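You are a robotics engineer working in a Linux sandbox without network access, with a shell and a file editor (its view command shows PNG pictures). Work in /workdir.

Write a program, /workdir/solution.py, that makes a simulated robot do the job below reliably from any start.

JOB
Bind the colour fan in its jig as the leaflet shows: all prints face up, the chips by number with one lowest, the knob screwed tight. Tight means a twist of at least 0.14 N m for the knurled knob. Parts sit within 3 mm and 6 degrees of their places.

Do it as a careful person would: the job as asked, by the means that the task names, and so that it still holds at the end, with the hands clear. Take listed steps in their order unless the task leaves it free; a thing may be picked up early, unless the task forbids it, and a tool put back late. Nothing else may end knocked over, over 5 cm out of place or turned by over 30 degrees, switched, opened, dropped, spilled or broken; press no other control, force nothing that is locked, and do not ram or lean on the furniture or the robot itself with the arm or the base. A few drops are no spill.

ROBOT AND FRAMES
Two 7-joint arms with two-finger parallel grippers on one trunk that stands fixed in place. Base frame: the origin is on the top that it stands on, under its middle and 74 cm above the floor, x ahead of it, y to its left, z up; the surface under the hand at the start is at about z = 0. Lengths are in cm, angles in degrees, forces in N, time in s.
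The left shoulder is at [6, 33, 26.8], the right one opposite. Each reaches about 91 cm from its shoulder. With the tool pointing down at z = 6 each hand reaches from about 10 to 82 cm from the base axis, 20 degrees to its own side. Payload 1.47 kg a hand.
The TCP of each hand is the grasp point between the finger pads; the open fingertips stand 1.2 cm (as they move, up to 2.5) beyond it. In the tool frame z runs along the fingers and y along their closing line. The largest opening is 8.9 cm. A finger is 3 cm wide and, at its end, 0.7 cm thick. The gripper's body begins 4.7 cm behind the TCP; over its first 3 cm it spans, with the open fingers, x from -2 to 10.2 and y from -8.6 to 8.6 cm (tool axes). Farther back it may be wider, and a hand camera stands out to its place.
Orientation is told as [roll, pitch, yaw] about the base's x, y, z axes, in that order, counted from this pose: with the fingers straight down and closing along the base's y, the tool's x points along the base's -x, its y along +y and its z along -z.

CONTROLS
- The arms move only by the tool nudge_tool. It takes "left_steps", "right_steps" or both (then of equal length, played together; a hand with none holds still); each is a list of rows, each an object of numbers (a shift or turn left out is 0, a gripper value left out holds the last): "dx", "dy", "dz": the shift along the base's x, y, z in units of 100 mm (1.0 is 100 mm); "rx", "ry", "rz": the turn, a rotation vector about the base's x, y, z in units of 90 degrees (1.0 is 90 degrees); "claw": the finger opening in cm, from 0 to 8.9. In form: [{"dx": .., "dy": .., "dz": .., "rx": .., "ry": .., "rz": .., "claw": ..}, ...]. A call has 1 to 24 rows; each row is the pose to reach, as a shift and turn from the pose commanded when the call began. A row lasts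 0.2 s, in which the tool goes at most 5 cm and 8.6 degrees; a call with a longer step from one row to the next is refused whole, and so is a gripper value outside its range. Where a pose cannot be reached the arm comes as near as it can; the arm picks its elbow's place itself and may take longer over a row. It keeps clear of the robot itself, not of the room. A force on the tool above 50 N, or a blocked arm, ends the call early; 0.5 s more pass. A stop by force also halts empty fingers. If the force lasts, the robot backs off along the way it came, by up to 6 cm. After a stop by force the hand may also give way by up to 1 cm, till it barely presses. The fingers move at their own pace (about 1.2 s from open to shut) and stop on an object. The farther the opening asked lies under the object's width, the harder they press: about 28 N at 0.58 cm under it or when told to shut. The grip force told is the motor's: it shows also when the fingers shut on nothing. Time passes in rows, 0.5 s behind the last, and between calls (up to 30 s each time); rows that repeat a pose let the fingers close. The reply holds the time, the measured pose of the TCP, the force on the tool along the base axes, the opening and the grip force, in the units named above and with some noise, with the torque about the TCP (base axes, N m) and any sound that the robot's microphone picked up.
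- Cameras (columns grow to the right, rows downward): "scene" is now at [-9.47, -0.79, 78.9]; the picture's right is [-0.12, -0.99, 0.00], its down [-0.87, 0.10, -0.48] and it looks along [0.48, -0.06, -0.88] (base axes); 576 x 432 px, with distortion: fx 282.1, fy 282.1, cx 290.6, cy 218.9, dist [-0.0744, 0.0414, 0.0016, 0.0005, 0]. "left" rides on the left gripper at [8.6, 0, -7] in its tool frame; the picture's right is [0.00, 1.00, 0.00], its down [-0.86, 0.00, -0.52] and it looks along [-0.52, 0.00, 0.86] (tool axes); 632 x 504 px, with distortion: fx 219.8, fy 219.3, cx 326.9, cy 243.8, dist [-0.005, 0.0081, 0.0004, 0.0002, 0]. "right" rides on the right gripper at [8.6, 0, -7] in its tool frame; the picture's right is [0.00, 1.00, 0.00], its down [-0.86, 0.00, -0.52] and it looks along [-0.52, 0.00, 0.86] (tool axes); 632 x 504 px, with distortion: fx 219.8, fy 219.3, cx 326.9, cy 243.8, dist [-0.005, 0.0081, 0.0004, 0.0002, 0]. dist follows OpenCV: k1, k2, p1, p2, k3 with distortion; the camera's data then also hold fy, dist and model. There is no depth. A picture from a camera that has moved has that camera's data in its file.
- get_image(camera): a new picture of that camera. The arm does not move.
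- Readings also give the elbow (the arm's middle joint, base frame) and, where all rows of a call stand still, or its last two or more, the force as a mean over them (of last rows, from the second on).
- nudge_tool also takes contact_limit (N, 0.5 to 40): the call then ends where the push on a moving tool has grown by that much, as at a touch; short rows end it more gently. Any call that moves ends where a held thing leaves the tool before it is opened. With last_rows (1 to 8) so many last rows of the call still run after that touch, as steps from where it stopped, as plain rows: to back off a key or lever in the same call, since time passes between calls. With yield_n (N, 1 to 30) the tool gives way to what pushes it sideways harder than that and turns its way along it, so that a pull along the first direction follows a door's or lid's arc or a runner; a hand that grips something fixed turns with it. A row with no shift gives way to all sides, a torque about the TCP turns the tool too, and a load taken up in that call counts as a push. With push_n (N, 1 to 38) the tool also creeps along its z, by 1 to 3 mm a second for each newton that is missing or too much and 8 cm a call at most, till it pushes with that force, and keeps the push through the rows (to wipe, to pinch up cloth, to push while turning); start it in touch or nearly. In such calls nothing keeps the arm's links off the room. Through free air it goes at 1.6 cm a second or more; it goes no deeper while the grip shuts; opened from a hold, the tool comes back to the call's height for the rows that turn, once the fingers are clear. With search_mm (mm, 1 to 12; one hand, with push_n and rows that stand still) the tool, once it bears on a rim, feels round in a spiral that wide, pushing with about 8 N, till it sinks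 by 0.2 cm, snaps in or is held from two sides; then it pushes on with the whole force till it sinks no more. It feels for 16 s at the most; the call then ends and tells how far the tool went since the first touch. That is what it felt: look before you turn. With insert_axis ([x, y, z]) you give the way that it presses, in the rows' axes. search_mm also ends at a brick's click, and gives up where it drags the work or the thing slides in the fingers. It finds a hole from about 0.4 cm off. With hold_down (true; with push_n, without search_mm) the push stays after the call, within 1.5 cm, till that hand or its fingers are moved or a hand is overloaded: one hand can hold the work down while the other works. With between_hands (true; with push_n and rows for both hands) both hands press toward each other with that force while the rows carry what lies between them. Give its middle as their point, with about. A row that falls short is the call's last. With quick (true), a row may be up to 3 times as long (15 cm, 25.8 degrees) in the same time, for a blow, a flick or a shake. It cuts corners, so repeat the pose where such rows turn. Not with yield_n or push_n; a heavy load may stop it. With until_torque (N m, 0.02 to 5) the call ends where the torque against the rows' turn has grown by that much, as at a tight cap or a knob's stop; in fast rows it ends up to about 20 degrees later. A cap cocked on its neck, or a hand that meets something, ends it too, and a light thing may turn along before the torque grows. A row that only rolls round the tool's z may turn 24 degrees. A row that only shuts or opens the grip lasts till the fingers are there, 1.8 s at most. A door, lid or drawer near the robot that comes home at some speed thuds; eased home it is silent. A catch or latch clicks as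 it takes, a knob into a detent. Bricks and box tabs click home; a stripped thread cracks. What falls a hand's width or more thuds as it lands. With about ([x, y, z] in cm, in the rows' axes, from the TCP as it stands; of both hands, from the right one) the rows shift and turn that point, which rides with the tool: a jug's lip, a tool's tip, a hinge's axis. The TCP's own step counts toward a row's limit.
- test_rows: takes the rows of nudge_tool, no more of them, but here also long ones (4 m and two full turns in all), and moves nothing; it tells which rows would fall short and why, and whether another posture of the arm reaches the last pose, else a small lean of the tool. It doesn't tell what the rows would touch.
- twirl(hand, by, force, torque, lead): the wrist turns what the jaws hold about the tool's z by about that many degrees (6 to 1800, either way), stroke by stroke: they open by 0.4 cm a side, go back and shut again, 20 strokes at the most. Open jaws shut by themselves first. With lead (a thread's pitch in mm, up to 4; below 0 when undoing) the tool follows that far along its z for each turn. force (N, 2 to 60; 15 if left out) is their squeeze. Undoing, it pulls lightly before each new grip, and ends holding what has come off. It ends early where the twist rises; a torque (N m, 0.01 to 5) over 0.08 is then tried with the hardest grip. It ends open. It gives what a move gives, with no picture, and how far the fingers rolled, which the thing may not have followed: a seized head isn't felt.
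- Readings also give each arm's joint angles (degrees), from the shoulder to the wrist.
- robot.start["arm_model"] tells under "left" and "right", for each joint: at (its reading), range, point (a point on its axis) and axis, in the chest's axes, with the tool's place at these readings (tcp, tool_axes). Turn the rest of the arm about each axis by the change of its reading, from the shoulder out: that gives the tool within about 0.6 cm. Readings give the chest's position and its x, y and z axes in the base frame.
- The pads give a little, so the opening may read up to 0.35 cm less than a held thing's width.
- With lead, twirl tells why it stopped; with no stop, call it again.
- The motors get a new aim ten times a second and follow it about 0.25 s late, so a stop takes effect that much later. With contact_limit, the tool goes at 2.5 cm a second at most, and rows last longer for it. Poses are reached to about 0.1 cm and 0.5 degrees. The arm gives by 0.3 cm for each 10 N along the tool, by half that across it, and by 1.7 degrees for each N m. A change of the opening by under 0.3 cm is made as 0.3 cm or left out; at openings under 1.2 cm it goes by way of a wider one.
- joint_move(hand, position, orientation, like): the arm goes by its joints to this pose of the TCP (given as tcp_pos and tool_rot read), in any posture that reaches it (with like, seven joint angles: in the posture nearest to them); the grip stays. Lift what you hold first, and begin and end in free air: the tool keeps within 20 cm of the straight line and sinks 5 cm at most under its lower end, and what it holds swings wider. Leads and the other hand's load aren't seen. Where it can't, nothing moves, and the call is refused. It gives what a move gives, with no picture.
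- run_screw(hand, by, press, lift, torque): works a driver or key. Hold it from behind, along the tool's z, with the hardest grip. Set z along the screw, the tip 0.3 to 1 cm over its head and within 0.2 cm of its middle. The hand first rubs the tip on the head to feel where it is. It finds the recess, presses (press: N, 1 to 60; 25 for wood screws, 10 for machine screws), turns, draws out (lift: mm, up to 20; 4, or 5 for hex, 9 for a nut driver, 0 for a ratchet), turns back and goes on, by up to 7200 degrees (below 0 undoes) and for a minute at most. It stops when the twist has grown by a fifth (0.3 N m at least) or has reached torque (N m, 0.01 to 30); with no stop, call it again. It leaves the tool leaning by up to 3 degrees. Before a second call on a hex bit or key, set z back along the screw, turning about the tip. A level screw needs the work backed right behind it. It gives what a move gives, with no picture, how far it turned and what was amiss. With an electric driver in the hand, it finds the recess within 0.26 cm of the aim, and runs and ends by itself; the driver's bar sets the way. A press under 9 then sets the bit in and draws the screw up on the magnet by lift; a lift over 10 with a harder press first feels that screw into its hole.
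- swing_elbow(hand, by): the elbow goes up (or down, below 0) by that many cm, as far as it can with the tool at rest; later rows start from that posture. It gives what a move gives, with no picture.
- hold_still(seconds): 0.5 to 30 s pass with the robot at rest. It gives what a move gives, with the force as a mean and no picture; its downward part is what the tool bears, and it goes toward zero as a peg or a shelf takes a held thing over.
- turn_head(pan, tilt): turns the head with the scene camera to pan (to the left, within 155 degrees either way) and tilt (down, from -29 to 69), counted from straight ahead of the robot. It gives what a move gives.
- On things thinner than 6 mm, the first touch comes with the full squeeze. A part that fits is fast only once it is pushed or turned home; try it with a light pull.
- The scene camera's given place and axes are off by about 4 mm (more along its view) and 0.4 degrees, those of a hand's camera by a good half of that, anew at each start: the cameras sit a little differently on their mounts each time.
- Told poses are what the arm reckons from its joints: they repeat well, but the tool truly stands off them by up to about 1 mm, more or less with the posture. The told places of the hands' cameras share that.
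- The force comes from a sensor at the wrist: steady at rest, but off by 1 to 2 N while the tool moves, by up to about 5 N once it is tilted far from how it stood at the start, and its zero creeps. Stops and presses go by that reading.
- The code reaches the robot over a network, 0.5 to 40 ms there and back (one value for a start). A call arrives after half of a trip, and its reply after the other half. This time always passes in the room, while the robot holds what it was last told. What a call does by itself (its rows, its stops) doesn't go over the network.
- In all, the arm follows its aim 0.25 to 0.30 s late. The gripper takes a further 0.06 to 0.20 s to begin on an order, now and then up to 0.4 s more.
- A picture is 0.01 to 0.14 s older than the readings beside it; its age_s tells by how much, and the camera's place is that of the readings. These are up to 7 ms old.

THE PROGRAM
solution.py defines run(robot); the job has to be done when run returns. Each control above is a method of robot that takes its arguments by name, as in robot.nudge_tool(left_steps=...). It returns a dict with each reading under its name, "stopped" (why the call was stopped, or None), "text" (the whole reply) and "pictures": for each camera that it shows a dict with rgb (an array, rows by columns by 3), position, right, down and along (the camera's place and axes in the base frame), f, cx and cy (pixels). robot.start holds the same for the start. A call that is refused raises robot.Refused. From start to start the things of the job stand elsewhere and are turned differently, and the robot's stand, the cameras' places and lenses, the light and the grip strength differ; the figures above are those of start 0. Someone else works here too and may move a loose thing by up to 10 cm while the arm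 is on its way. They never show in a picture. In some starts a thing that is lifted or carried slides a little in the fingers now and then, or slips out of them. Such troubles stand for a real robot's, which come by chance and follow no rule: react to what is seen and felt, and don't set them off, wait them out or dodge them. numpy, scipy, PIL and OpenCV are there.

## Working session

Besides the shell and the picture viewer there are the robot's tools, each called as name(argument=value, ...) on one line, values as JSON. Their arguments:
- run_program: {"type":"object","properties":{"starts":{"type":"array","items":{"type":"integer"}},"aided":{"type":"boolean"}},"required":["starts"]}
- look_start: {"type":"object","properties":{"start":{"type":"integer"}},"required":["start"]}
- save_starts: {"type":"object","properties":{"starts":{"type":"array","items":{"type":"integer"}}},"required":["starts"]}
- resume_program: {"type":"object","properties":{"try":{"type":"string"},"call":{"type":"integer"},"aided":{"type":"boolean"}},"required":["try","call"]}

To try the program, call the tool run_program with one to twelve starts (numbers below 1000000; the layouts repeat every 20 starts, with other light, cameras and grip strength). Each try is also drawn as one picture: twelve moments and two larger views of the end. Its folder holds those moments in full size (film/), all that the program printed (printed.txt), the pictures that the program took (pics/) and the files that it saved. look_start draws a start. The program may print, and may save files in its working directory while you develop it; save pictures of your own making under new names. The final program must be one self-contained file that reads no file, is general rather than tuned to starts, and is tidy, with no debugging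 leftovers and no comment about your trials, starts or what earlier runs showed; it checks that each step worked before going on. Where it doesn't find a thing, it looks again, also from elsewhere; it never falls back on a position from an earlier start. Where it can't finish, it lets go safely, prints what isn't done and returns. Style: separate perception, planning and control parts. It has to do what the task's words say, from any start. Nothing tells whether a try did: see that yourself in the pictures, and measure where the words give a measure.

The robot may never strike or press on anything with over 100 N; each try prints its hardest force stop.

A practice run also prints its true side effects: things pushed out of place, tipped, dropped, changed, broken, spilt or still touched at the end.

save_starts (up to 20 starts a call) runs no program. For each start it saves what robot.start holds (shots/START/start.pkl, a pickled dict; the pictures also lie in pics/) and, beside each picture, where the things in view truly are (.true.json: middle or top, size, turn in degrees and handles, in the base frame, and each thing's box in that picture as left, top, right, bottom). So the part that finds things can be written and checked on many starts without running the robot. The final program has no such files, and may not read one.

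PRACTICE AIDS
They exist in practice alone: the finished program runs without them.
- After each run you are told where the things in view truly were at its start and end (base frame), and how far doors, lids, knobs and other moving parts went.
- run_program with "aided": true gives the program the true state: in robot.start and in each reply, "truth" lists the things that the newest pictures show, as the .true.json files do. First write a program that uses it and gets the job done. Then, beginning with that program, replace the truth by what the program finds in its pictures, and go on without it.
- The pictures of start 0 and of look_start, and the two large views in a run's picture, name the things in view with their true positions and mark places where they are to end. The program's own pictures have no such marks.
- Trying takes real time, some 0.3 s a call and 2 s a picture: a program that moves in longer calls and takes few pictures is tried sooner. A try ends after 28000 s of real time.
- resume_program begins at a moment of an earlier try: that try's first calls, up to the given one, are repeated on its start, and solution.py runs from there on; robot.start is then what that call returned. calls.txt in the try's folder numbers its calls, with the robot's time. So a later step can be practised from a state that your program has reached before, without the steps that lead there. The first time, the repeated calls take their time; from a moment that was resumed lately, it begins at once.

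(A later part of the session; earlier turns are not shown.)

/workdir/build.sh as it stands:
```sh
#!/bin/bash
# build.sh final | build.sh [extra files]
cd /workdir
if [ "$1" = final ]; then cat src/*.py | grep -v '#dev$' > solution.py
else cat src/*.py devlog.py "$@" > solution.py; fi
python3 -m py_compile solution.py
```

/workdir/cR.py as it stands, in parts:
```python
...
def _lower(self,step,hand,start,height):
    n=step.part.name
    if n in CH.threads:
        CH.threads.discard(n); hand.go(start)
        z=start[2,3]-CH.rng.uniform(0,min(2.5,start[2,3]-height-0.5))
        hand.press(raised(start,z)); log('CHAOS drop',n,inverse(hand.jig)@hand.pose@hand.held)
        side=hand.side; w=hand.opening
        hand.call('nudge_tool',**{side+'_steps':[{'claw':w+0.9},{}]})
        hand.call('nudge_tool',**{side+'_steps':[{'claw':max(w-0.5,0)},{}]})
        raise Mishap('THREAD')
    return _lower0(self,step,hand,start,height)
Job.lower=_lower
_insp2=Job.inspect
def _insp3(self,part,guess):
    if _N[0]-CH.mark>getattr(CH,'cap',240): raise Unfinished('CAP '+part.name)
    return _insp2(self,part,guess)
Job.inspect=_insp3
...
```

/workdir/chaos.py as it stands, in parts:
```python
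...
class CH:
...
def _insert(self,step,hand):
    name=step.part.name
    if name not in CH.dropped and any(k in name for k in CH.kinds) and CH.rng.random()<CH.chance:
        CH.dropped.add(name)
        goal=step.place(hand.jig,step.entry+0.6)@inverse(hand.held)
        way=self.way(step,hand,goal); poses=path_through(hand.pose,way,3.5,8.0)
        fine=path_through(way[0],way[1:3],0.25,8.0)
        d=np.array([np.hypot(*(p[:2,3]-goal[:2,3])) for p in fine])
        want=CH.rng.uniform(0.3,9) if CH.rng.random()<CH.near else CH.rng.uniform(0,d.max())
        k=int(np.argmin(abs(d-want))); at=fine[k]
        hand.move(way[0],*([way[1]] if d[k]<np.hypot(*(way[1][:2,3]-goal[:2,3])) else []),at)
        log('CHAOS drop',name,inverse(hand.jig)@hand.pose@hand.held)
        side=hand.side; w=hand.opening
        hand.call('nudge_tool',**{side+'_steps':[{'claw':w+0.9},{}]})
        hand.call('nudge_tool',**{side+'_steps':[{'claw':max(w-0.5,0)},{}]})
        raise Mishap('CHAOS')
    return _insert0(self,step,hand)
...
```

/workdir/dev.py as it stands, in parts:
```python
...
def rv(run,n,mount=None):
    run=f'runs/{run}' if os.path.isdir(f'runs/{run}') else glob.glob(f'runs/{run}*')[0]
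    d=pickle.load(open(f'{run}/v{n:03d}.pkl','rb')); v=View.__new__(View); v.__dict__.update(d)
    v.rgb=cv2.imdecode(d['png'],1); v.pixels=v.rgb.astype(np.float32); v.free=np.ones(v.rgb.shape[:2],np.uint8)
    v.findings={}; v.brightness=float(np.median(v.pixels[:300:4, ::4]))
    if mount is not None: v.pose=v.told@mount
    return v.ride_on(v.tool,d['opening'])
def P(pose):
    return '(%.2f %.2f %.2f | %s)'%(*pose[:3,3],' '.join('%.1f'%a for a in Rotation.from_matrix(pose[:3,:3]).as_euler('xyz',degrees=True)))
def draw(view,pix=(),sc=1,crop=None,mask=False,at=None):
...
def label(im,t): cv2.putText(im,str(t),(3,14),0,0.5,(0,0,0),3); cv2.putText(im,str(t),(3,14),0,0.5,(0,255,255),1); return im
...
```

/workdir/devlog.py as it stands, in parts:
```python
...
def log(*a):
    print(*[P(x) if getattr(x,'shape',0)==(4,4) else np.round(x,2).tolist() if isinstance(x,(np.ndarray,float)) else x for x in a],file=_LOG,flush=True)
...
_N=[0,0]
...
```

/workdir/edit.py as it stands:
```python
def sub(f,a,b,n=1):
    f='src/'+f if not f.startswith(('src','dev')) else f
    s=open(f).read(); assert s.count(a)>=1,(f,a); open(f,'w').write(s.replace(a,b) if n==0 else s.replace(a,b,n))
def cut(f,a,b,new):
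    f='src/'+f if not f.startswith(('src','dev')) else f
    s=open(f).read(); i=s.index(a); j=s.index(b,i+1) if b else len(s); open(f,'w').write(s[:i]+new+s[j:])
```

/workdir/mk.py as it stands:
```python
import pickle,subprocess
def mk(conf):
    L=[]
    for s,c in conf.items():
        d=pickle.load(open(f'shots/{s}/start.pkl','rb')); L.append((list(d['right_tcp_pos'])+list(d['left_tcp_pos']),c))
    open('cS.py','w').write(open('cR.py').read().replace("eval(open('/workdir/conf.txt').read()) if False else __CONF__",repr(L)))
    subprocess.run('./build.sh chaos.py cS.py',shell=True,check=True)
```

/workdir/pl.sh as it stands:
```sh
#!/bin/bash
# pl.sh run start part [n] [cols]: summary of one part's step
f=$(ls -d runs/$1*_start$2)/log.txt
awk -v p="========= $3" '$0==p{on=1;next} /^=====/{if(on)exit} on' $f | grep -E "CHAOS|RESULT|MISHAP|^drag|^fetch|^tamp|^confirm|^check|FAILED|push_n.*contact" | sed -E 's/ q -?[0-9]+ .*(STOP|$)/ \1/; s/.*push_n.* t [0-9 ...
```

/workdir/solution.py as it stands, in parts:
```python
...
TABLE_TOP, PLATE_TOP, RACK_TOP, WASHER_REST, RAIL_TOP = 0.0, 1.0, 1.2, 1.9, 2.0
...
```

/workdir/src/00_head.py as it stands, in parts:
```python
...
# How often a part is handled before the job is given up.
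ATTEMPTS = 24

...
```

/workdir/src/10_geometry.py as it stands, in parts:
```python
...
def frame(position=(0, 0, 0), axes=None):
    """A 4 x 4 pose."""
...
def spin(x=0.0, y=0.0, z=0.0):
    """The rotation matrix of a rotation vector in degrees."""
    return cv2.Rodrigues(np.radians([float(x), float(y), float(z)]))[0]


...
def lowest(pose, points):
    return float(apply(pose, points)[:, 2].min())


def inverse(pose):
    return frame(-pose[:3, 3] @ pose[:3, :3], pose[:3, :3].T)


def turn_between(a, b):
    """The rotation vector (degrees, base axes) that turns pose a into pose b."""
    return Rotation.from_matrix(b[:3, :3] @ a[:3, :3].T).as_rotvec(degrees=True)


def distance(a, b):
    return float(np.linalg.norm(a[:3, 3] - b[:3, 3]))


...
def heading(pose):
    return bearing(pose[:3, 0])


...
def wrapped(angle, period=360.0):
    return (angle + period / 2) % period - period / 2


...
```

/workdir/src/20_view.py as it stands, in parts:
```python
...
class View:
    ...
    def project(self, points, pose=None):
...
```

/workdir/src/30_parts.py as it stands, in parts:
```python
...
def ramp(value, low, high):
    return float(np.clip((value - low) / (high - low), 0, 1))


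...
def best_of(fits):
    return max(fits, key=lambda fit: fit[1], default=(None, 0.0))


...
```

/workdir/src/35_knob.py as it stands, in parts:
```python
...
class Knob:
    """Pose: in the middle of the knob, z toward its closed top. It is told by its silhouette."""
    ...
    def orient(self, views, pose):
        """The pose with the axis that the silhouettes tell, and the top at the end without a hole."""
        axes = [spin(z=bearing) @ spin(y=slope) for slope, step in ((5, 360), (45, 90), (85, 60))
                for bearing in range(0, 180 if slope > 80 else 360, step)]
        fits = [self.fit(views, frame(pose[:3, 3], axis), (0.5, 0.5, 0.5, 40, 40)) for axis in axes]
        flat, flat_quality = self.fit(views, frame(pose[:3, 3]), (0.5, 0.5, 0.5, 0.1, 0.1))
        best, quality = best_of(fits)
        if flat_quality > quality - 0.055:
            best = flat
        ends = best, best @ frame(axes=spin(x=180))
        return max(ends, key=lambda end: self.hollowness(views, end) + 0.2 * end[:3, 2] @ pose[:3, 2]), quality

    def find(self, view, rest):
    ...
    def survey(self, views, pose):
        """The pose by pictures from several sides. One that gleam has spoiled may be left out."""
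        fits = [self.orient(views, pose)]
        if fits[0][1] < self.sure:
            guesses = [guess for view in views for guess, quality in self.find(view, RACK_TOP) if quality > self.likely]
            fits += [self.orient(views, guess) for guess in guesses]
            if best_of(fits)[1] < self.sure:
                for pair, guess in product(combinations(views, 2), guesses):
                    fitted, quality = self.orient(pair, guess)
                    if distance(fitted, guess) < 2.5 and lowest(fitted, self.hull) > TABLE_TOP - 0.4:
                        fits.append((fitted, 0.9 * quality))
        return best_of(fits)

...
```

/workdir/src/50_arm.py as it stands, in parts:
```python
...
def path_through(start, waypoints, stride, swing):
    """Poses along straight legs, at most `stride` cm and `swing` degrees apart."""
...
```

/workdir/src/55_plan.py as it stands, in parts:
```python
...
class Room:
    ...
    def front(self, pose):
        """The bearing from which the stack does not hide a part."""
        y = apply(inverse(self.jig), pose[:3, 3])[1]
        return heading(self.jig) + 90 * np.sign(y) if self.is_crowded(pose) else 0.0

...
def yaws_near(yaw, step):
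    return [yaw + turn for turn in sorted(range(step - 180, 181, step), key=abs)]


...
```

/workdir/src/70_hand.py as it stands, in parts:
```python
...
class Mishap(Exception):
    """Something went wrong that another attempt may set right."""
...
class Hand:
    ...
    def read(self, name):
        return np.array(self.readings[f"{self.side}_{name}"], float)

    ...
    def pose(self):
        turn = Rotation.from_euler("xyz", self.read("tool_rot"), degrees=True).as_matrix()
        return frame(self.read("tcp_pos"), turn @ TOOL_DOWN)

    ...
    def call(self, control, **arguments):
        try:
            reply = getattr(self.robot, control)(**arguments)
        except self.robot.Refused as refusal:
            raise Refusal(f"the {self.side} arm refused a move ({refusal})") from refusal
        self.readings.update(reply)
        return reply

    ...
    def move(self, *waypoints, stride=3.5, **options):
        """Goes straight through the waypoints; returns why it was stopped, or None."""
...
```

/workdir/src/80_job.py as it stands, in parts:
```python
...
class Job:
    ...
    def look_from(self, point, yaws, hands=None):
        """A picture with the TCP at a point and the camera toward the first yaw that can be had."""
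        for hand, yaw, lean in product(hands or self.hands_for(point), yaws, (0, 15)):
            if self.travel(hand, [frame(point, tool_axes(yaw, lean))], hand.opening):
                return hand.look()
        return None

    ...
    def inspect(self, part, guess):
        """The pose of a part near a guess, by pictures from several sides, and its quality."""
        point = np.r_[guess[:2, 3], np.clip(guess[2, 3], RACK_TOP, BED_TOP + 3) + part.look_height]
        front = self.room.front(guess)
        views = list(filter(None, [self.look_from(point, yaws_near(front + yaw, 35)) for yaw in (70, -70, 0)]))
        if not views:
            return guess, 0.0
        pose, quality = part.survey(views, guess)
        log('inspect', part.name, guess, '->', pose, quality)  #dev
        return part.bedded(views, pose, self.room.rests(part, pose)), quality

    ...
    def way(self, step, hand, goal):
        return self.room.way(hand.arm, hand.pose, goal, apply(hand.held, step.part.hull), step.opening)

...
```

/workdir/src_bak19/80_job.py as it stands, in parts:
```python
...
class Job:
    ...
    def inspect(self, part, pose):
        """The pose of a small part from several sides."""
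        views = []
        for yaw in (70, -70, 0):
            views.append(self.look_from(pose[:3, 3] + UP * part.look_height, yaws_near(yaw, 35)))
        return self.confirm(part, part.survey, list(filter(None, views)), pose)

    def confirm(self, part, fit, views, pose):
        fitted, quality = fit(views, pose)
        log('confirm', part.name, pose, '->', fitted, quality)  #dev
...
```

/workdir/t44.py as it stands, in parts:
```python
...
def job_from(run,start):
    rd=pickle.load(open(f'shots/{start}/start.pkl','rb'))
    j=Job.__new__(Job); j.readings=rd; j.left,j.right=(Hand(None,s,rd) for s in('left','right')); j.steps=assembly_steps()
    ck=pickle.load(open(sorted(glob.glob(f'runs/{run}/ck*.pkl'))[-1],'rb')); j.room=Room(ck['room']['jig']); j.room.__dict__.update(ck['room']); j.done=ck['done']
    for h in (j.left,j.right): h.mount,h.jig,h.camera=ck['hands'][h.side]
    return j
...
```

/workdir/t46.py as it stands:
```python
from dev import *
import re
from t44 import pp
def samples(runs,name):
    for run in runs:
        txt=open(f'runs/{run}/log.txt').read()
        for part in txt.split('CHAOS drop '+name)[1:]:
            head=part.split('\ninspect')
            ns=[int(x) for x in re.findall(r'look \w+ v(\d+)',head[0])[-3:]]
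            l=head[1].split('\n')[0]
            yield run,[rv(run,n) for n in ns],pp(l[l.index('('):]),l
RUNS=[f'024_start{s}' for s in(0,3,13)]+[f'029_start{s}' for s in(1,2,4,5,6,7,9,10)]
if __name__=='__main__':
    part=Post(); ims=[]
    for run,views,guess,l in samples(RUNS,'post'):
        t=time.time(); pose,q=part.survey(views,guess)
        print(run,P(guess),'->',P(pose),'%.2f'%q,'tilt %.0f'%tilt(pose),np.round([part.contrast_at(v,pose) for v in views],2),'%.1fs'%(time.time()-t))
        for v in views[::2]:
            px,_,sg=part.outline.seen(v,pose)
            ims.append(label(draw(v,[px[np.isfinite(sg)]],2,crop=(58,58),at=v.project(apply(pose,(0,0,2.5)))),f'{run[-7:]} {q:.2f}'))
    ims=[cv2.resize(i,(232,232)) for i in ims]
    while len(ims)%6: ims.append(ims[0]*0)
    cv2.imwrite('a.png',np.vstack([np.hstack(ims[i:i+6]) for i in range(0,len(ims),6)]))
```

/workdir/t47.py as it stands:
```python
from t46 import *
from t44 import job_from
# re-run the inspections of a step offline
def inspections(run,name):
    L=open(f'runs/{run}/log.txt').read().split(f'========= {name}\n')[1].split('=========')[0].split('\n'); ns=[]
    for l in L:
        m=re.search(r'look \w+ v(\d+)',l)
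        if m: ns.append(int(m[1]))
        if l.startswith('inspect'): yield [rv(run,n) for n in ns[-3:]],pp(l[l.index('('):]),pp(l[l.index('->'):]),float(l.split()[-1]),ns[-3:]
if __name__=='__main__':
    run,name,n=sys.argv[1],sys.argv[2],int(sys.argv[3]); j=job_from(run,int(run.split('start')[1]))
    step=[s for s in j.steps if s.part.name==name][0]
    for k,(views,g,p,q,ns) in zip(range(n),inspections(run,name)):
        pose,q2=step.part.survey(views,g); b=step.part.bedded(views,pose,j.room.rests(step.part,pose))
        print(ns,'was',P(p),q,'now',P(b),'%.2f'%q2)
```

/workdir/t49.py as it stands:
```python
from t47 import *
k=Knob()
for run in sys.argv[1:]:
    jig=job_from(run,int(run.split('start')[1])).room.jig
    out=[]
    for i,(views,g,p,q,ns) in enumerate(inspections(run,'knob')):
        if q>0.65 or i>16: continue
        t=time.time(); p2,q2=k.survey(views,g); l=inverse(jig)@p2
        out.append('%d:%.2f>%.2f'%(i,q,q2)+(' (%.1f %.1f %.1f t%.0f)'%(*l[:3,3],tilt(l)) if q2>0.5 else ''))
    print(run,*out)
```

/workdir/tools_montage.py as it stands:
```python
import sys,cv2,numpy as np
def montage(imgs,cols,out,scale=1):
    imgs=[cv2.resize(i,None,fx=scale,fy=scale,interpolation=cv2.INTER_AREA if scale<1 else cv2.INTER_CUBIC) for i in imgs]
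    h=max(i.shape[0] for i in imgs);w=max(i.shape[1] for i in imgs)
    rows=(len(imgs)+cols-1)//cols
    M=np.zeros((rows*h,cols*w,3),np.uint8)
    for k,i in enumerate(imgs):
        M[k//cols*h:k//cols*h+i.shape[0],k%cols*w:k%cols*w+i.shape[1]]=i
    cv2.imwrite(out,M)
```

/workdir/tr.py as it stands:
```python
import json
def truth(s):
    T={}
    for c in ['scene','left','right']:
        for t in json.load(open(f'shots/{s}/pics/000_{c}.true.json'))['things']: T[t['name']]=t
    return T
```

View /workdir/a.png

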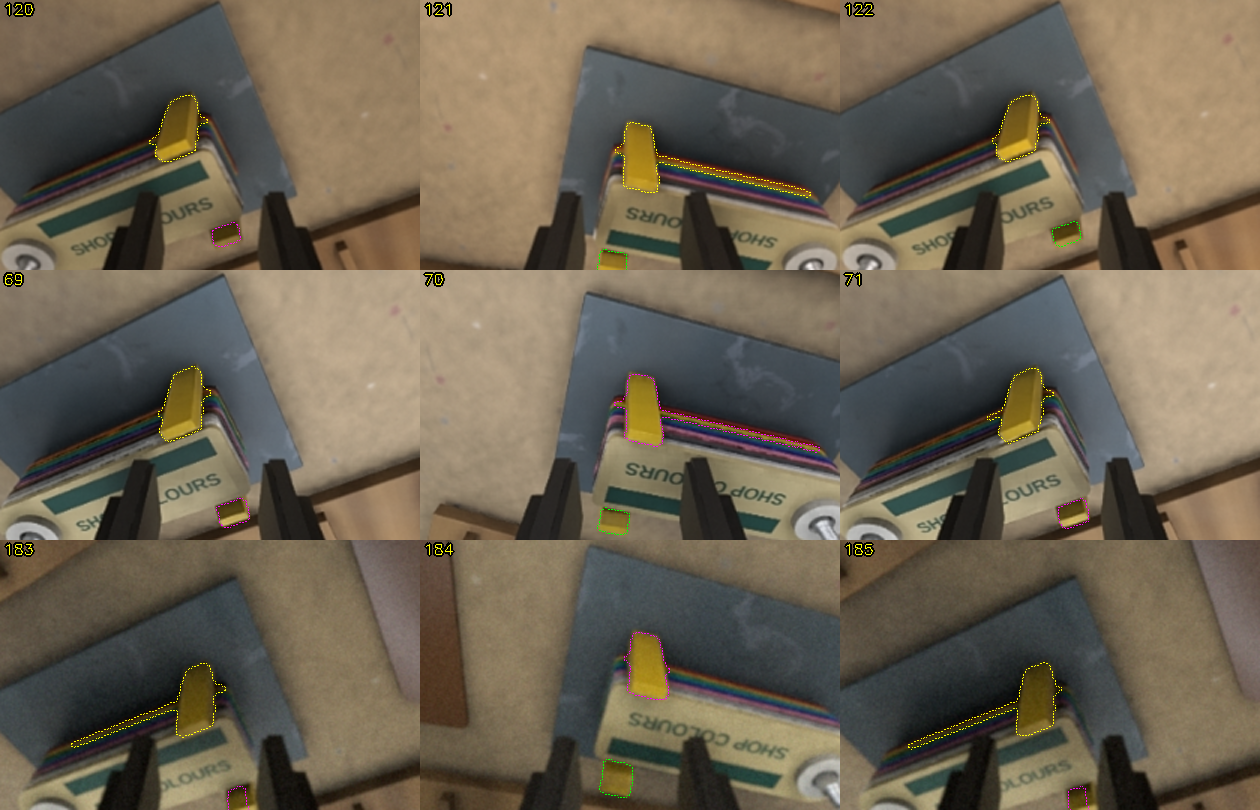

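```bash
cd /workdir && python3 - <<'E'
from edit import *
sub('35_knob.py','''if distance(fitted, guess) < 2.5 and lowest(fitted, self.hull) > TABLE_TOP - 0.4:
                        fits.append((fitted, 0.9 * quality))''','''fits.append((fitted, 0.9 * quality * ramp(distance(fitted, guess), 3.0, 2.0)))''')
sub('35_knob.py','''        ends = best, best @ frame(axes=spin(x=180))
''','''        quality *= ramp(lowest(best, self.hull), TABLE_TOP - 1.0, TABLE_TOP - 0.5)
        ends = best, best @ frame(axes=spin(x=180))
''')
sub('80_job.py','''        front = self.room.front(guess)
        views = list(filter(None, [self.look_from(point, yaws_near(front + yaw, 35)) for yaw in (70, -70, 0)]))
        if not views:
''','''        views = []
        for side in (70, -70, 0):
            yaws = [yaw for yaw in yaws_near(self.room.front(guess) + side, 35)
                    if all(abs(wrapped(yaw - heading(view.tool))) > 20 for view in views)]
            views += filter(None, [self.look_from(point, yaws)])
        if not views:
''')
E
grep -n "def heading" -A4 src/10_geometry.py; grep -n "def tool_axes" -A5 src/10_geometry.py; grep -n "def wrapped" -A3 src/10_geometry.py; python3 t49.py 032_start0 025_start12 030_start11 030_start4 030_start5| sed -E 's/ [0-9]+:0.00>0.00//g'
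python3 - <<'E'
from dev import *
k=Knob()
# overview finds: true knob kept, guides dropped?
for run in open('/tmp/kr.txt').read().split()+['032_start0','032_start11']:
    L=open(f'runs/{run}/log.txt').read().split('========= knob\n')[1].split('\n')
    l=[x for x in L if x.startswith('confirm')][0]
    out=[]
    for n in (6,7,13,14):
        v=rv(run,n); p,q=best_of(k.find(v,RACK_TOP))
        if q>0.4: out.append('%d (%.0f %.0f %.1f) %.2f'%(n,*p[:3,3],q))
    print(run,l[13:32],out)
E
```

```text
71:def heading(pose):
72-    return bearing(pose[:3, 0])
73-
74-
75-def tilt(pose):
87:def tool_axes(yaw, lean=0.0):
88-    """Fingers down. The camera stands toward `yaw`; with `lean` the wrist leans toward it."""
89-    return spin(z=yaw + 180) @ spin(y=-lean) @ TOOL_DOWN
90-
91-
92-def box(xs, ys, zs):
83:def wrapped(angle, period=360.0):
84-    return (angle + period / 2) % period - period / 2
85-
86-
032_start0 0:0.35>0.48 3:0.00>0.66 (-3.5 -8.2 1.5 t154) 7:0.63>0.69 (6.0 -7.9 1.1 t180) 8:0.42>0.78 (6.0 -7.8 1.0 t180) 10:0.48>0.76 (6.0 -7.9 1.0 t180) 11:0.48>0.79 (6.0 -7.9 1.0 t180) 13:0.49>0.76 (6.0 -7.9 1.0 t180)
025_start12 0:0.25>0.31
030_start11 13:0.00>0.71 (7.0 -8.8 1.3 t85)
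030_start4 8:0.46>0.73 (2.2 -4.9 1.9 t180) 10:0.00>0.61 (2.2 -4.9 1.9 t180) 12:0.43>0.74 (2.2 -4.9 1.9 t180) 14:0.41>0.72 (2.2 -4.9 1.9 t180) 15:0.65>0.65 (2.3 -4.9 1.9 t180) 16:0.41>0.71 (2.2 -4.9 2.0 t180)
030_start5 0:0.05>0.00 2:0.53>0.54 (-2.1 -3.5 1.9 t0) 4:0.51>0.67 (-2.1 -3.6 1.9 t0) 6:0.00>0.70 (-2.1 -3.6 2.0 t0) 7:0.00>0.38 8:0.00>0.72 (-2.1 -3.7 1.9 t0) 9:0.36>0.61 (-2.2 -3.4 1.8 t14)
025_start1 (48.45 -26.86 0.71  []
025_start11 (46.57 -29.71 1.88  ['7 (47 -30 2.2) 0.78']
025_start12 (38.95 -42.89 1.21  ['7 (39 -43 1.3) 0.88']
025_start15 (39.73 -27.27 1.88  ['7 (40 -27 2.4) 0.88']
025_start17 (44.97 -27.61 1.19  ['7 (45 -27 1.9) 0.88']
025_start19 (40.48 -35.16 1.88  ['7 (41 -35 2.2) 0.75']
025_start3 (44.76 -33.70 1.21  ['7 (45 -34 1.6) 0.78']
025_start7 (42.48 -26.20 1.21  ['6 (42 -26 1.9) 0.88', '7 (43 -26 2.0) 0.85']
027_start2 (42.71 -37.99 1.88  ['7 (43 -38 2.0) 0.82']
030_start0 (46.73 -40.40 1.88  ['7 (47 -40 2.4) 0.77']
030_start11 (46.56 -29.68 1.88  ['7 (47 -30 2.1) 0.79']
030_start4 (47.56 -30.48 1.88  ['7 (48 -31 2.9) 0.85']
030_start5 (44.82 -31.62 1.88  ['7 (45 -32 2.2) 0.65']
032_start0 (46.72 -40.41 1.88  ['7 (47 -40 2.3) 0.69']
032_start11 (46.55 -29.69 1.88  ['7 (47 -30 2.2) 0.80']
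```

```bash
cd /workdir && awk '$0=="========= knob"{on=1;next} on' runs/025_start1/log.txt | grep -E "^locate|^inspect" | head -12 | cut -c1-130; python3 - <<'E'
from dev import *
k=Knob()
L=open('runs/025_start1/log.txt').read().split('========= knob\n')[1].split('\n')
for l in L:
    if l.startswith('inspect'): break
    if l.startswith('locate') and float(l.split()[-1])>0.4:
        n=int(l.split()[2]); v=rv('025_start1',n)
        for r in k.rests:
            p,q=best_of(k.find(v,r)); print(n,r,P(p),q)
E
```

```text
locate knob 6 (29.89 5.94 1.59 | 22.4 3.9 -0.2) 0.0
locate knob 7 (29.48 3.75 1.96 | 26.9 9.7 1.1) 0.0
locate knob 13 (30.16 3.44 -0.79 | -1.6 77.9 0.7) 0.68
locate knob 14 (29.09 -1.16 1.45 | -34.0 8.3 -1.0) 0.0
locate knob 6 (29.80 7.16 0.36 | 22.6 3.5 -0.3) 0.0
locate knob 7 (28.87 5.10 0.83 | 27.3 10.0 1.2) 0.0
locate knob 13 (30.11 2.77 -1.69 | 16.3 83.8 21.1) 0.71
inspect knob (30.11 2.77 -1.69 | 16.3 83.8 21.1) -> (30.11 2.77 -1.69 | 0.0 5.0 0.0) 0.0
locate knob 14 (28.48 -2.77 0.20 | -34.0 7.7 -0.8) 0.0
locate knob 74 (29.81 3.59 2.08 | 21.1 1.8 -0.6) 0.0
locate knob 74 (29.81 4.62 0.78 | 21.2 0.3 -0.9) 0.0
locate knob 75 (28.05 4.28 2.02 | 47.6 -1.2 -2.7) 0.0
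13 1.2 (28.01 28.98 2.40 | -0.0 0.0 -0.0) 0.0
13 0.0 (27.86 29.20 1.34 | -0.0 0.0 -0.0) 0.0
13 1.2 (28.01 28.98 2.40 | -0.0 0.0 -0.0) 0.0
13 0.0 (27.86 29.20 1.34 | -0.0 0.0 -0.0) 0.0
```

```bash
cd /workdir && awk '$0=="========= knob"{on=1;next} on' runs/025_start1/log.txt | grep -E "^locate|^inspect" | tail -n +12 | cut -c1-130 | head -12; python3 - <<'E'
from dev import *
ims=[]
for n in (6,7):
    v=rv('025_start1',n); ims.append(label(draw(v,list(v.brass)+[v.project(np.array([[48.45,-26.86,0.71]]))]),n))
cv2.imwrite('a.png',np.hstack(ims))
E
```

```text
locate knob 75 (28.05 4.28 2.02 | 47.6 -1.2 -2.7) 0.0
locate knob 75 None 0.0
locate knob 76 (29.39 3.66 1.96 | 26.9 11.4 1.6) 0.0
locate knob 76 (28.79 4.97 0.75 | 26.1 10.4 1.3) 0.0
locate knob 77 None 0.0
locate knob 77 (27.72 -6.38 0.46 | 20.3 17.7 2.3) 0.16
locate knob 78 (28.88 1.54 1.87 | -1.8 13.2 -0.1) 0.0
locate knob 78 (28.07 1.40 0.68 | -1.6 13.1 -0.1) 0.0
locate knob 79 (48.20 -26.39 1.61 | -174.6 -19.6 -93.0) 0.81
inspect knob (48.20 -26.39 1.61 | -174.6 -19.6 -93.0) -> (48.45 -26.86 0.91 | -178.0 -1.6 89.2) 0.88
inspect knob (38.50 4.07 1.43 | 102.3 -0.9 -177.6) -> (38.38 3.76 1.18 | -60.5 88.0 32.3) 0.84
inspect knob (38.55 4.09 1.05 | -0.4 18.6 88.6) -> (38.57 3.89 0.77 | 0.7 2.6 89.7) 0.85
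```

View /workdir/a.png

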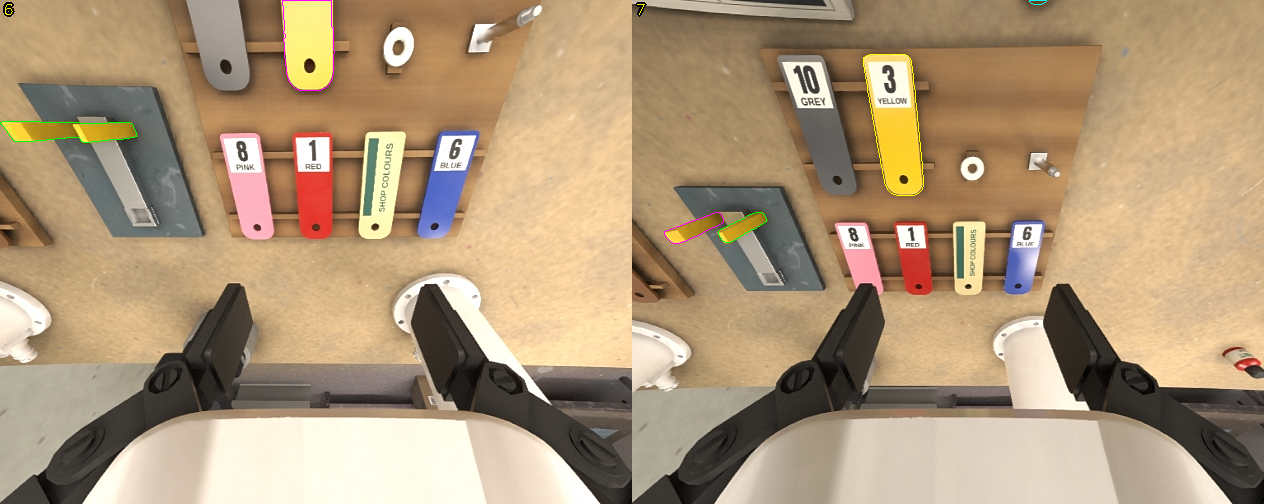

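```bash
cd /workdir && python3 - <<'E'
s=open('chaos.py').read()
a=s.index("        hand.move(way[0],*([way[1]]"); b=s.index("        raise Mishap('CHAOS')")
s=s[:a]+'''        side=hand.side; w=hand.opening
        poses=path_through(hand.pose,[way[0],*([way[1]] if d[k]<np.hypot(*(way[1][:2,3]-goal[:2,3])) else []),at],3.5,8.0)
        if len(poses)>23: hand.move(*poses[:-20],stride=9); poses=poses[-20:]
        st=hand.pose
        rows=[dict(zip(("dx","dy","dz","rx","ry","rz"),np.r_[(p[:3,3]-st[:3,3])/10,turn_between(st,p)/90].tolist())) for p in poses+poses[-1:]]
        rows[max(len(rows)-4,0)]['claw']=w+0.9
        hand.call('nudge_tool',**{side+'_steps':rows})
        log('CHAOS drop',name,inverse(hand.jig)@hand.pose@hand.held); CH.mark=_N[0]
        hand.call('nudge_tool',**{side+'_steps':[{'claw':max(w-0.5,0)},{}]})
'''+s[b:]
open('chaos.py','w').write(s)
s=open('cR.py').read()
if 'ATTEMPTS' not in s: open('cR.py','w').write('ATTEMPTS=70\n'+s)
from mk import mk
c=dict(kinds=('washer','knob'),again={'washer':2,'knob':4},near=0.3,cap=260)
mk({s:c for s in (2,4,13,16)})
E
```

```text
(no output)
```

run_program(starts=[2,4,13,16])

```text
start 2: the program ran to its end; ended at 1498 s after 938 calls; force stops 0; side effects: none; picture: runs/033_start2/film.png
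truly, at the start (base frame, cm): binding post middle [30.7, -38.7, 3.9], turned -37.0 degrees; back cover middle [34.5, 28.5, 2.2], turned -93.0 degrees; red chip middle [23.7, -27.3, 2.1], turned -97.0 degrees; orange chip middle [19.7, 16.1, 2.1], turned -93.0 degrees; yellow chip middle [37.8, -29.0, 2.1], turned -97.0 degrees; green chip middle [33.5, 8.8, 2.1], turned -93.0 degrees; teal chip middle [20.4, 29.3, 2.1], turned -93.0 degrees; blue chip middle [22.1, -40.4, 2.1], turned -97.0 degrees; purple chip middle [34.2, 22.0, 2.1], turned -93.0 degrees; pink chip middle [24.5, -20.7, 2.1], turned -97.0 degrees; brown chip middle [19.4, 9.5, 2.1], turned -93.0 degrees; grey chip middle [38.6, -22.4, 2.1], turned -97.0 degrees; silver chip middle [20.0, 22.7, 2.1], turned -93.0 degrees; white chip middle [33.9, 15.4, 2.1], turned -93.0 degrees; title cover middle [22.9, -33.9, 2.2], turned -97.0 degrees; nylon washer middle [34.0, -35.4, 2.1], turned -97.0 degrees
truly, at the end (base frame, cm): back cover middle [25.7, -6.1, 2.1], turned -90.0 degrees; red chip middle [25.8, -6.0, 2.4], turned -89.0 degrees; orange chip middle [25.8, -6.0, 2.6], turned -89.0 degrees; yellow chip middle [25.8, -6.0, 2.9], turned -89.0 degrees; green chip middle [25.7, -6.0, 3.1], turned -90.0 degrees; teal chip middle [25.7, -6.0, 3.4], turned -90.0 degrees; blue chip middle [25.7, -5.9, 3.6], turned -90.0 degrees; purple chip middle [25.7, -6.0, 3.8], turned -90.0 degrees; pink chip middle [25.7, -6.0, 4.1], turned -90.0 degrees; brown chip middle [25.7, -6.0, 4.3], turned -90.0 degrees; grey chip middle [25.7, -6.0, 4.6], turned -90.0 degrees; silver chip middle [25.7, -6.0, 4.8], turned -90.0 degrees; white chip middle [25.7, -6.0, 5.1], turned -90.0 degrees; title cover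 middle [25.7, -6.0, 5.3], turned -90.0 degrees; nylon washer middle [21.7, -6.0, 5.7], turned 4.0 degrees; knurled knob middle [21.7, -6.0, 6.7], turned -6.0 degrees
washer|376|calls|CHAOS|the fingers |CHAOS|the fingers |the fingers |the fingers |CHAOS
knob|265|calls|CHAOS|CHAOS|CHAOS|CHAOS|CHAOS|the hands ca
The fan is bound and the knob is tight.
cpu 89 calls 938 looks 178

start 4: the program ran to its end; ended at 1537 s after 1064 calls; force stops 0; side effects: none; picture: runs/033_start4/film.png
truly, at the start (base frame, cm): binding post middle [37.4, -31.4, 3.9], turned 83.0 degrees; back cover middle [36.6, 27.5, 2.2], turned -90.0 degrees; red chip middle [29.5, -25.3, 2.1], turned -90.0 degrees; orange chip middle [22.4, 14.2, 2.1], turned -90.0 degrees; yellow chip middle [43.7, -25.3, 2.1], turned -90.0 degrees; green chip middle [36.7, 7.7, 2.1], turned -90.0 degrees; teal chip middle [22.4, 27.4, 2.1], turned -90.0 degrees; blue chip middle [29.5, -38.5, 2.1], turned -90.0 degrees; purple chip middle [36.6, 20.9, 2.1], turned -90.0 degrees; pink chip middle [29.5, -18.7, 2.1], turned -90.0 degrees; brown chip middle [22.5, 7.6, 2.1], turned -90.0 degrees; grey chip middle [43.7, -18.7, 2.1], turned -90.0 degrees; silver chip middle [22.4, 20.8, 2.1], turned -90.0 degrees; white chip middle [36.6, 14.3, 2.1], turned -90.0 degrees; title cover middle [29.5, -31.9, 2.2], turned -90.0 degrees; nylon washer middle [40.7, -32.1, 2.1], turned -90.0 degrees
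truly, at the end (base frame, cm): binding post middle [26.7, -6.0, 4.2], turned 89.0 degrees; back cover middle [30.7, -6.1, 2.1], turned -90.0 degrees; red chip middle [30.7, -6.0, 2.4], turned -90.0 degrees; orange chip middle [30.7, -6.1, 2.6], turned -90.0 degrees; yellow chip middle [30.7, -6.0, 2.9], turned -90.0 degrees; green chip middle [30.8, -6.0, 3.1], turned -90.0 degrees; teal chip middle [30.7, -6.0, 3.4], turned -89.0 degrees; blue chip middle [30.7, -6.0, 3.6], turned -90.0 degrees; purple chip middle [30.7, -6.1, 3.8], turned -90.0 degrees; pink chip middle [30.7, -6.0, 4.1], turned -90.0 degrees; brown chip middle [30.7, -6.0, 4.3], turned -90.0 degrees; grey chip middle [30.7, -6.0, 4.6], turned -90.0 degrees; silver chip middle [30.7, -6.0, 4.8], turned -90.0 degrees; white chip middle [30.7, -6.0, 5.0], turned -91.0 degrees; title cover middle [30.8, -6.0, 5.3], turned -90.0 degrees; nylon washer middle [26.7, -6.0, 5.7], turned 80.0 degrees
washer|195|calls|CHAOS|the fingers |CHAOS|CHAOS
knob|553|calls|CHAOS|the fingers |the fingers |the fingers |CHAOS|CHAOS|CHAOS|CHAOS|it is not wh|it is not wh
Stopped: CAP knob. Not done: knob.
cpu 119 calls 1064 looks 235

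start 13: the program ran to its end; ended at 1334 s after 789 calls; force stops 0; side effects: none; picture: runs/033_start13/film.png
truly, at the start (base frame, cm): binding post middle [38.8, -23.9, 3.9], turned -88.0 degrees; back cover middle [39.5, 41.6, 2.2], turned -87.0 degrees; red chip middle [26.7, -11.0, 2.1], turned -88.0 degrees; orange chip middle [26.1, 27.6, 2.1], turned -87.0 degrees; yellow chip middle [40.9, -10.6, 2.1], turned -88.0 degrees; green chip middle [40.7, 21.9, 2.1], turned -87.0 degrees; teal chip middle [25.3, 40.8, 2.1], turned -87.0 degrees; blue chip middle [27.1, -24.2, 2.1], turned -88.0 degrees; purple chip middle [39.9, 35.1, 2.1], turned -87.0 degrees; pink chip middle [26.5, -4.4, 2.1], turned -88.0 degrees; brown chip middle [26.5, 21.0, 2.1], turned -87.0 degrees; grey chip middle [40.7, -4.0, 2.1], turned -88.0 degrees; silver chip middle [25.7, 34.2, 2.1], turned -87.0 degrees; white chip middle [40.3, 28.5, 2.1], turned -87.0 degrees; title cover middle [26.9, -17.6, 2.2], turned -88.0 degrees; nylon washer middle [38.1, -17.5, 2.1], turned -88.0 degrees
truly, at the end (base frame, cm): binding post middle [26.7, 9.0, 4.2], turned -93.0 degrees; back cover middle [30.7, 8.9, 2.1], turned -90.0 degrees; red chip middle [30.7, 8.9, 2.4], turned -90.0 degrees; orange chip middle [30.8, 9.1, 2.6], turned -90.0 degrees; yellow chip middle [30.8, 9.0, 2.9], turned -90.0 degrees; green chip middle [30.7, 9.0, 3.1], turned -90.0 degrees; teal chip middle [30.7, 9.0, 3.4], turned -90.0 degrees; blue chip middle [30.7, 9.0, 3.6], turned -90.0 degrees; purple chip middle [30.7, 9.0, 3.8], turned -90.0 degrees; pink chip middle [30.7, 9.0, 4.1], turned -90.0 degrees; brown chip middle [30.7, 8.9, 4.3], turned -90.0 degrees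; grey chip middle [30.7, 9.0, 4.6], turned -90.0 degrees; silver chip middle [30.7, 9.0, 4.8], turned -90.0 degrees; white chip middle [30.7, 9.0, 5.1], turned -90.0 degrees; title cover middle [30.7, 9.1, 5.3], turned -90.0 degrees; nylon washer middle [26.7, 9.0, 5.7], turned 59.0 degrees
washer|144|calls|CHAOS|CHAOS|CHAOS
knob|338|calls|CHAOS|CHAOS|CHAOS|CHAOS|CHAOS
The fan is bound and the knob is tight.
cpu 69 calls 789 looks 157

start 16: the program ran to its end; ended at 1216 s after 852 calls; force stops 0; side effects: none; picture: runs/033_start16/film.png
truly, at the start (base frame, cm): binding post middle [33.1, -33.6, 3.9], turned -10.0 degrees; back cover middle [34.2, 31.9, 2.2], turned -86.0 degrees; red chip middle [22.0, -21.2, 2.1], turned -83.0 degrees; orange chip middle [20.9, 17.8, 2.1], turned -86.0 degrees; yellow chip middle [36.1, -19.4, 2.1], turned -83.0 degrees; green chip middle [35.5, 12.2, 2.1], turned -86.0 degrees; teal chip middle [20.0, 31.0, 2.1], turned -86.0 degrees; blue chip middle [23.7, -34.3, 2.1], turned -83.0 degrees; purple chip middle [34.6, 25.4, 2.1], turned -86.0 degrees; pink chip middle [21.2, -14.7, 2.1], turned -83.0 degrees; brown chip middle [21.3, 11.2, 2.1], turned -86.0 degrees; grey chip middle [35.3, -12.9, 2.1], turned -83.0 degrees; silver chip middle [20.4, 24.4, 2.1], turned -86.0 degrees; white chip middle [35.0, 18.8, 2.1], turned -86.0 degrees; title cover middle [22.8, -27.8, 2.2], turned -83.0 degrees; nylon washer middle [34.0, -26.6, 2.1], turned -83.0 degrees
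truly, at the end (base frame, cm): binding post middle [21.8, -1.0, 4.2], turned 0.0 degrees; back cover middle [25.7, -1.0, 2.1], turned -90.0 degrees; red chip middle [25.7, -1.1, 2.4], turned -90.0 degrees; orange chip middle [25.7, -1.0, 2.6], turned -90.0 degrees; yellow chip middle [25.7, -1.0, 2.9], turned -90.0 degrees; green chip middle [25.7, -1.0, 3.1], turned -90.0 degrees; teal chip middle [25.7, -1.0, 3.4], turned -90.0 degrees; blue chip middle [25.7, -1.0, 3.6], turned -90.0 degrees; purple chip middle [25.8, -0.9, 3.8], turned -90.0 degrees; pink chip middle [25.8, -1.0, 4.1], turned -90.0 degrees; brown chip middle [25.8, -0.9, 4.3], turned -90.0 degrees; grey chip middle [25.8, -1.0, 4.6], turned -90.0 degrees; silver chip middle [25.8, -1.0, 4.8], turned -90.0 degrees; white chip middle [25.8, -1.0, 5.0], turned -89.0 degrees; title cover middle [25.8, -1.0, 5.3], turned -90.0 degrees; nylon washer middle [21.7, -1.0, 5.7], turned -154.0 degrees
washer|146|calls|CHAOS|CHAOS|CHAOS
knob|409|calls|CHAOS|CHAOS|CHAOS|it is not wh|the hands ca|the hands ca|it is not wh
Stopped: CAP knob. Not done: knob.
cpu 107 calls 852 looks 190
```

```bash
cd /workdir; for s in 4 16; do echo "--- $s"; ./pl.sh 033 $s "knob" 200 130 | tac | sed '/CHAOS drop/q' | tac | head -32; done; echo; ./pl.sh 033 2 knob 200 130 | tail -14
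```

```text
--- 4
CHAOS drop (0.94 -0.14 8.41 | -0.2 -0.1 23.4)
MISHAP CHAOS
RESULT (2.69 0.43 1.68 | 0 0 -0.1) 0
RESULT (4.85 -0.26 6.16 | 0 0 -0.1) 0.52
RESULT (5.08 -0.31 6.26 | 10.0 73.5 -5.5) 0.49
RESULT (3.00 -8.00 1.88 | 0 0 -0.1) 0
RESULT (3.00 8.00 1.88 | 0 0 -0.1) 0
RESULT (4.85 -0.25 6.16 | 0 0 -0.1) 0.73
RESULT (5.02 -0.55 6.16 | 0 0 -0.1) 0
fetch right take (35.75 -6.38 8.23 | 180 0 90.0) leave (26.67 -6.05 9.23 | 180 0 -0.1)
confirm (35.89 -6.28 6.16 | 0 0 90.0) 0
MISHAP it is not where it was seen
RESULT (5.02 -0.57 6.16 | 0 0 -0.1) 0
RESULT (3.63 -0.16 1.68 | 0 0 -0.1) 0
RESULT (15.71 -0.57 0.68 | 0 0 -0.1) 0
RESULT (4.94 -0.29 6.16 | 0 0 -0.1) 0.7
RESULT (4.99 -0.60 6.16 | 0 0 -0.1) 0
fetch right take (35.85 -6.42 8.23 | 180 0 90.0) leave (26.67 -6.05 9.23 | 180 0 -0.1)
confirm (35.91 -6.31 6.16 | 0 0 90.0) 0
MISHAP it is not where it was seen
RESULT (4.77 -0.87 6.16 | 0 0 -0.1) 0
RESULT (3.63 -0.16 1.68 | 0 0 -0.1) 0
--- 16
CHAOS drop (-1.50 -0.07 8.48 | 0 0 0.1)
MISHAP CHAOS
RESULT (4.53 -0.24 6.16 | 0 0 -0.2) 0.67
RESULT (4.71 -0.22 6.73 | -0.1 83.9 -0.3) 0.43
fetch right take (30.50 -1.35 8.23 | 180 0 90.0) leave (21.73 -1.14 9.23 | 180 0 -0.1)
confirm (30.40 -1.40 6.16 | 0 0 90.0) 0
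MISHAP it is not where it was seen
RESULT (4.63 -0.24 6.73 | -7.4 83.5 -8.2) 0.39
RESULT (4.54 -0.22 6.17 | -9.8 68.7 -44.6) 0.68
RESULT (4.68 -0.23 6.75 | 44.7 78.6 41.5) 0.42
MISHAP the hands cannot get at it
RESULT (4.62 -0.24 6.74 | -10.4 82.3 -14.4) 0.42
RESULT (4.54 -0.25 6.15 | -8.9 70.2 -45.4) 0.71
RESULT (4.63 -0.23 6.74 | -11.0 82.1 -13.2) 0.42
MISHAP the hands cannot get at it
RESULT (4.70 -0.23 6.73 | 0.4 83.4 -0.3) 0.39
RESULT (4.46 -4.37 1.68 | 0 0 -0.2) 0
RESULT (4.49 -0.22 6.04 | -48.5 39.5 -86.9) 0.64
RESULT (4.42 -0.21 6.16 | 0 0 -0.2) 0.71
RESULT (4.69 -0.23 6.75 | 44.6 78.6 41.6) 0.4
fetch right take (30.39 -1.33 8.23 | 180 0 90.0) leave (21.73 -1.14 9.23 | 180 0 -0.1)
confirm (30.43 -1.44 6.16 | 0 0 90.0) 0
MISHAP it is not where it was seen
RESULT (4.69 -0.22 6.75 | 43.5 78.6 42.0) 0.4
RESULT (3.98 -2.31 2.88 | 20.6 83.3 116.7) 0.06

confirm (36.56 -1.72 0.68 | 0 0 45.0) 0.85
CHAOS drop (2.78 2.01 8.43 | 0.2 0.1 21.2)
MISHAP CHAOS
RESULT (7.25 3.68 1.68 | 0 0 0) 0.83
fetch right take (33.07 -2.38 3.75 | 180 0 45.0) leave (21.67 -5.98 9.23 | 180 0 0.2)
confirm (33.02 -2.39 1.68 | 0 0 45.0) 0.8
CHAOS drop (-3.09 0.35 8.45 | -0.2 -0.2 4.7)
MISHAP CHAOS
RESULT (0.67 1.59 5.99 | 30.2 63.3 39.0) 0.67
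MISHAP the hands cannot get at it
RESULT (0.75 1.60 6.16 | 0 0 0) 0.83
fetch right take (26.57 -4.46 8.23 | 180 0 0) leave (21.67 -5.98 9.23 | 180 0 0.2)
confirm (26.62 -4.46 6.15 | 0 0 0) 0.8
check (-0.00 -0.01 0.15 | 0 0 0) 0.9
```

```bash
cd /workdir && python3 - <<'E'
from t47 import *
k=Knob(); rows=[]
for run in ('033_start4','033_start16'):
    I=[x for x in inspections(run,'knob')]
    jig=job_from(run,int(run.split('start')[1])).room.jig
    J=[x for x in I if abs((inverse(jig)@x[2])[0,3]-4.7)<0.5 and x[2][2,3]>5.5][:2]
    for views,g,p,q,ns in J:
        rows.append(np.hstack([label(draw(v,list(v.brass),2.5,(84,45),at=v.project(p[:3,3])),n) for v,n in zip(views,ns)]))
cv2.imwrite('a.png',np.vstack(rows))
E
```

```text
(no output)
```

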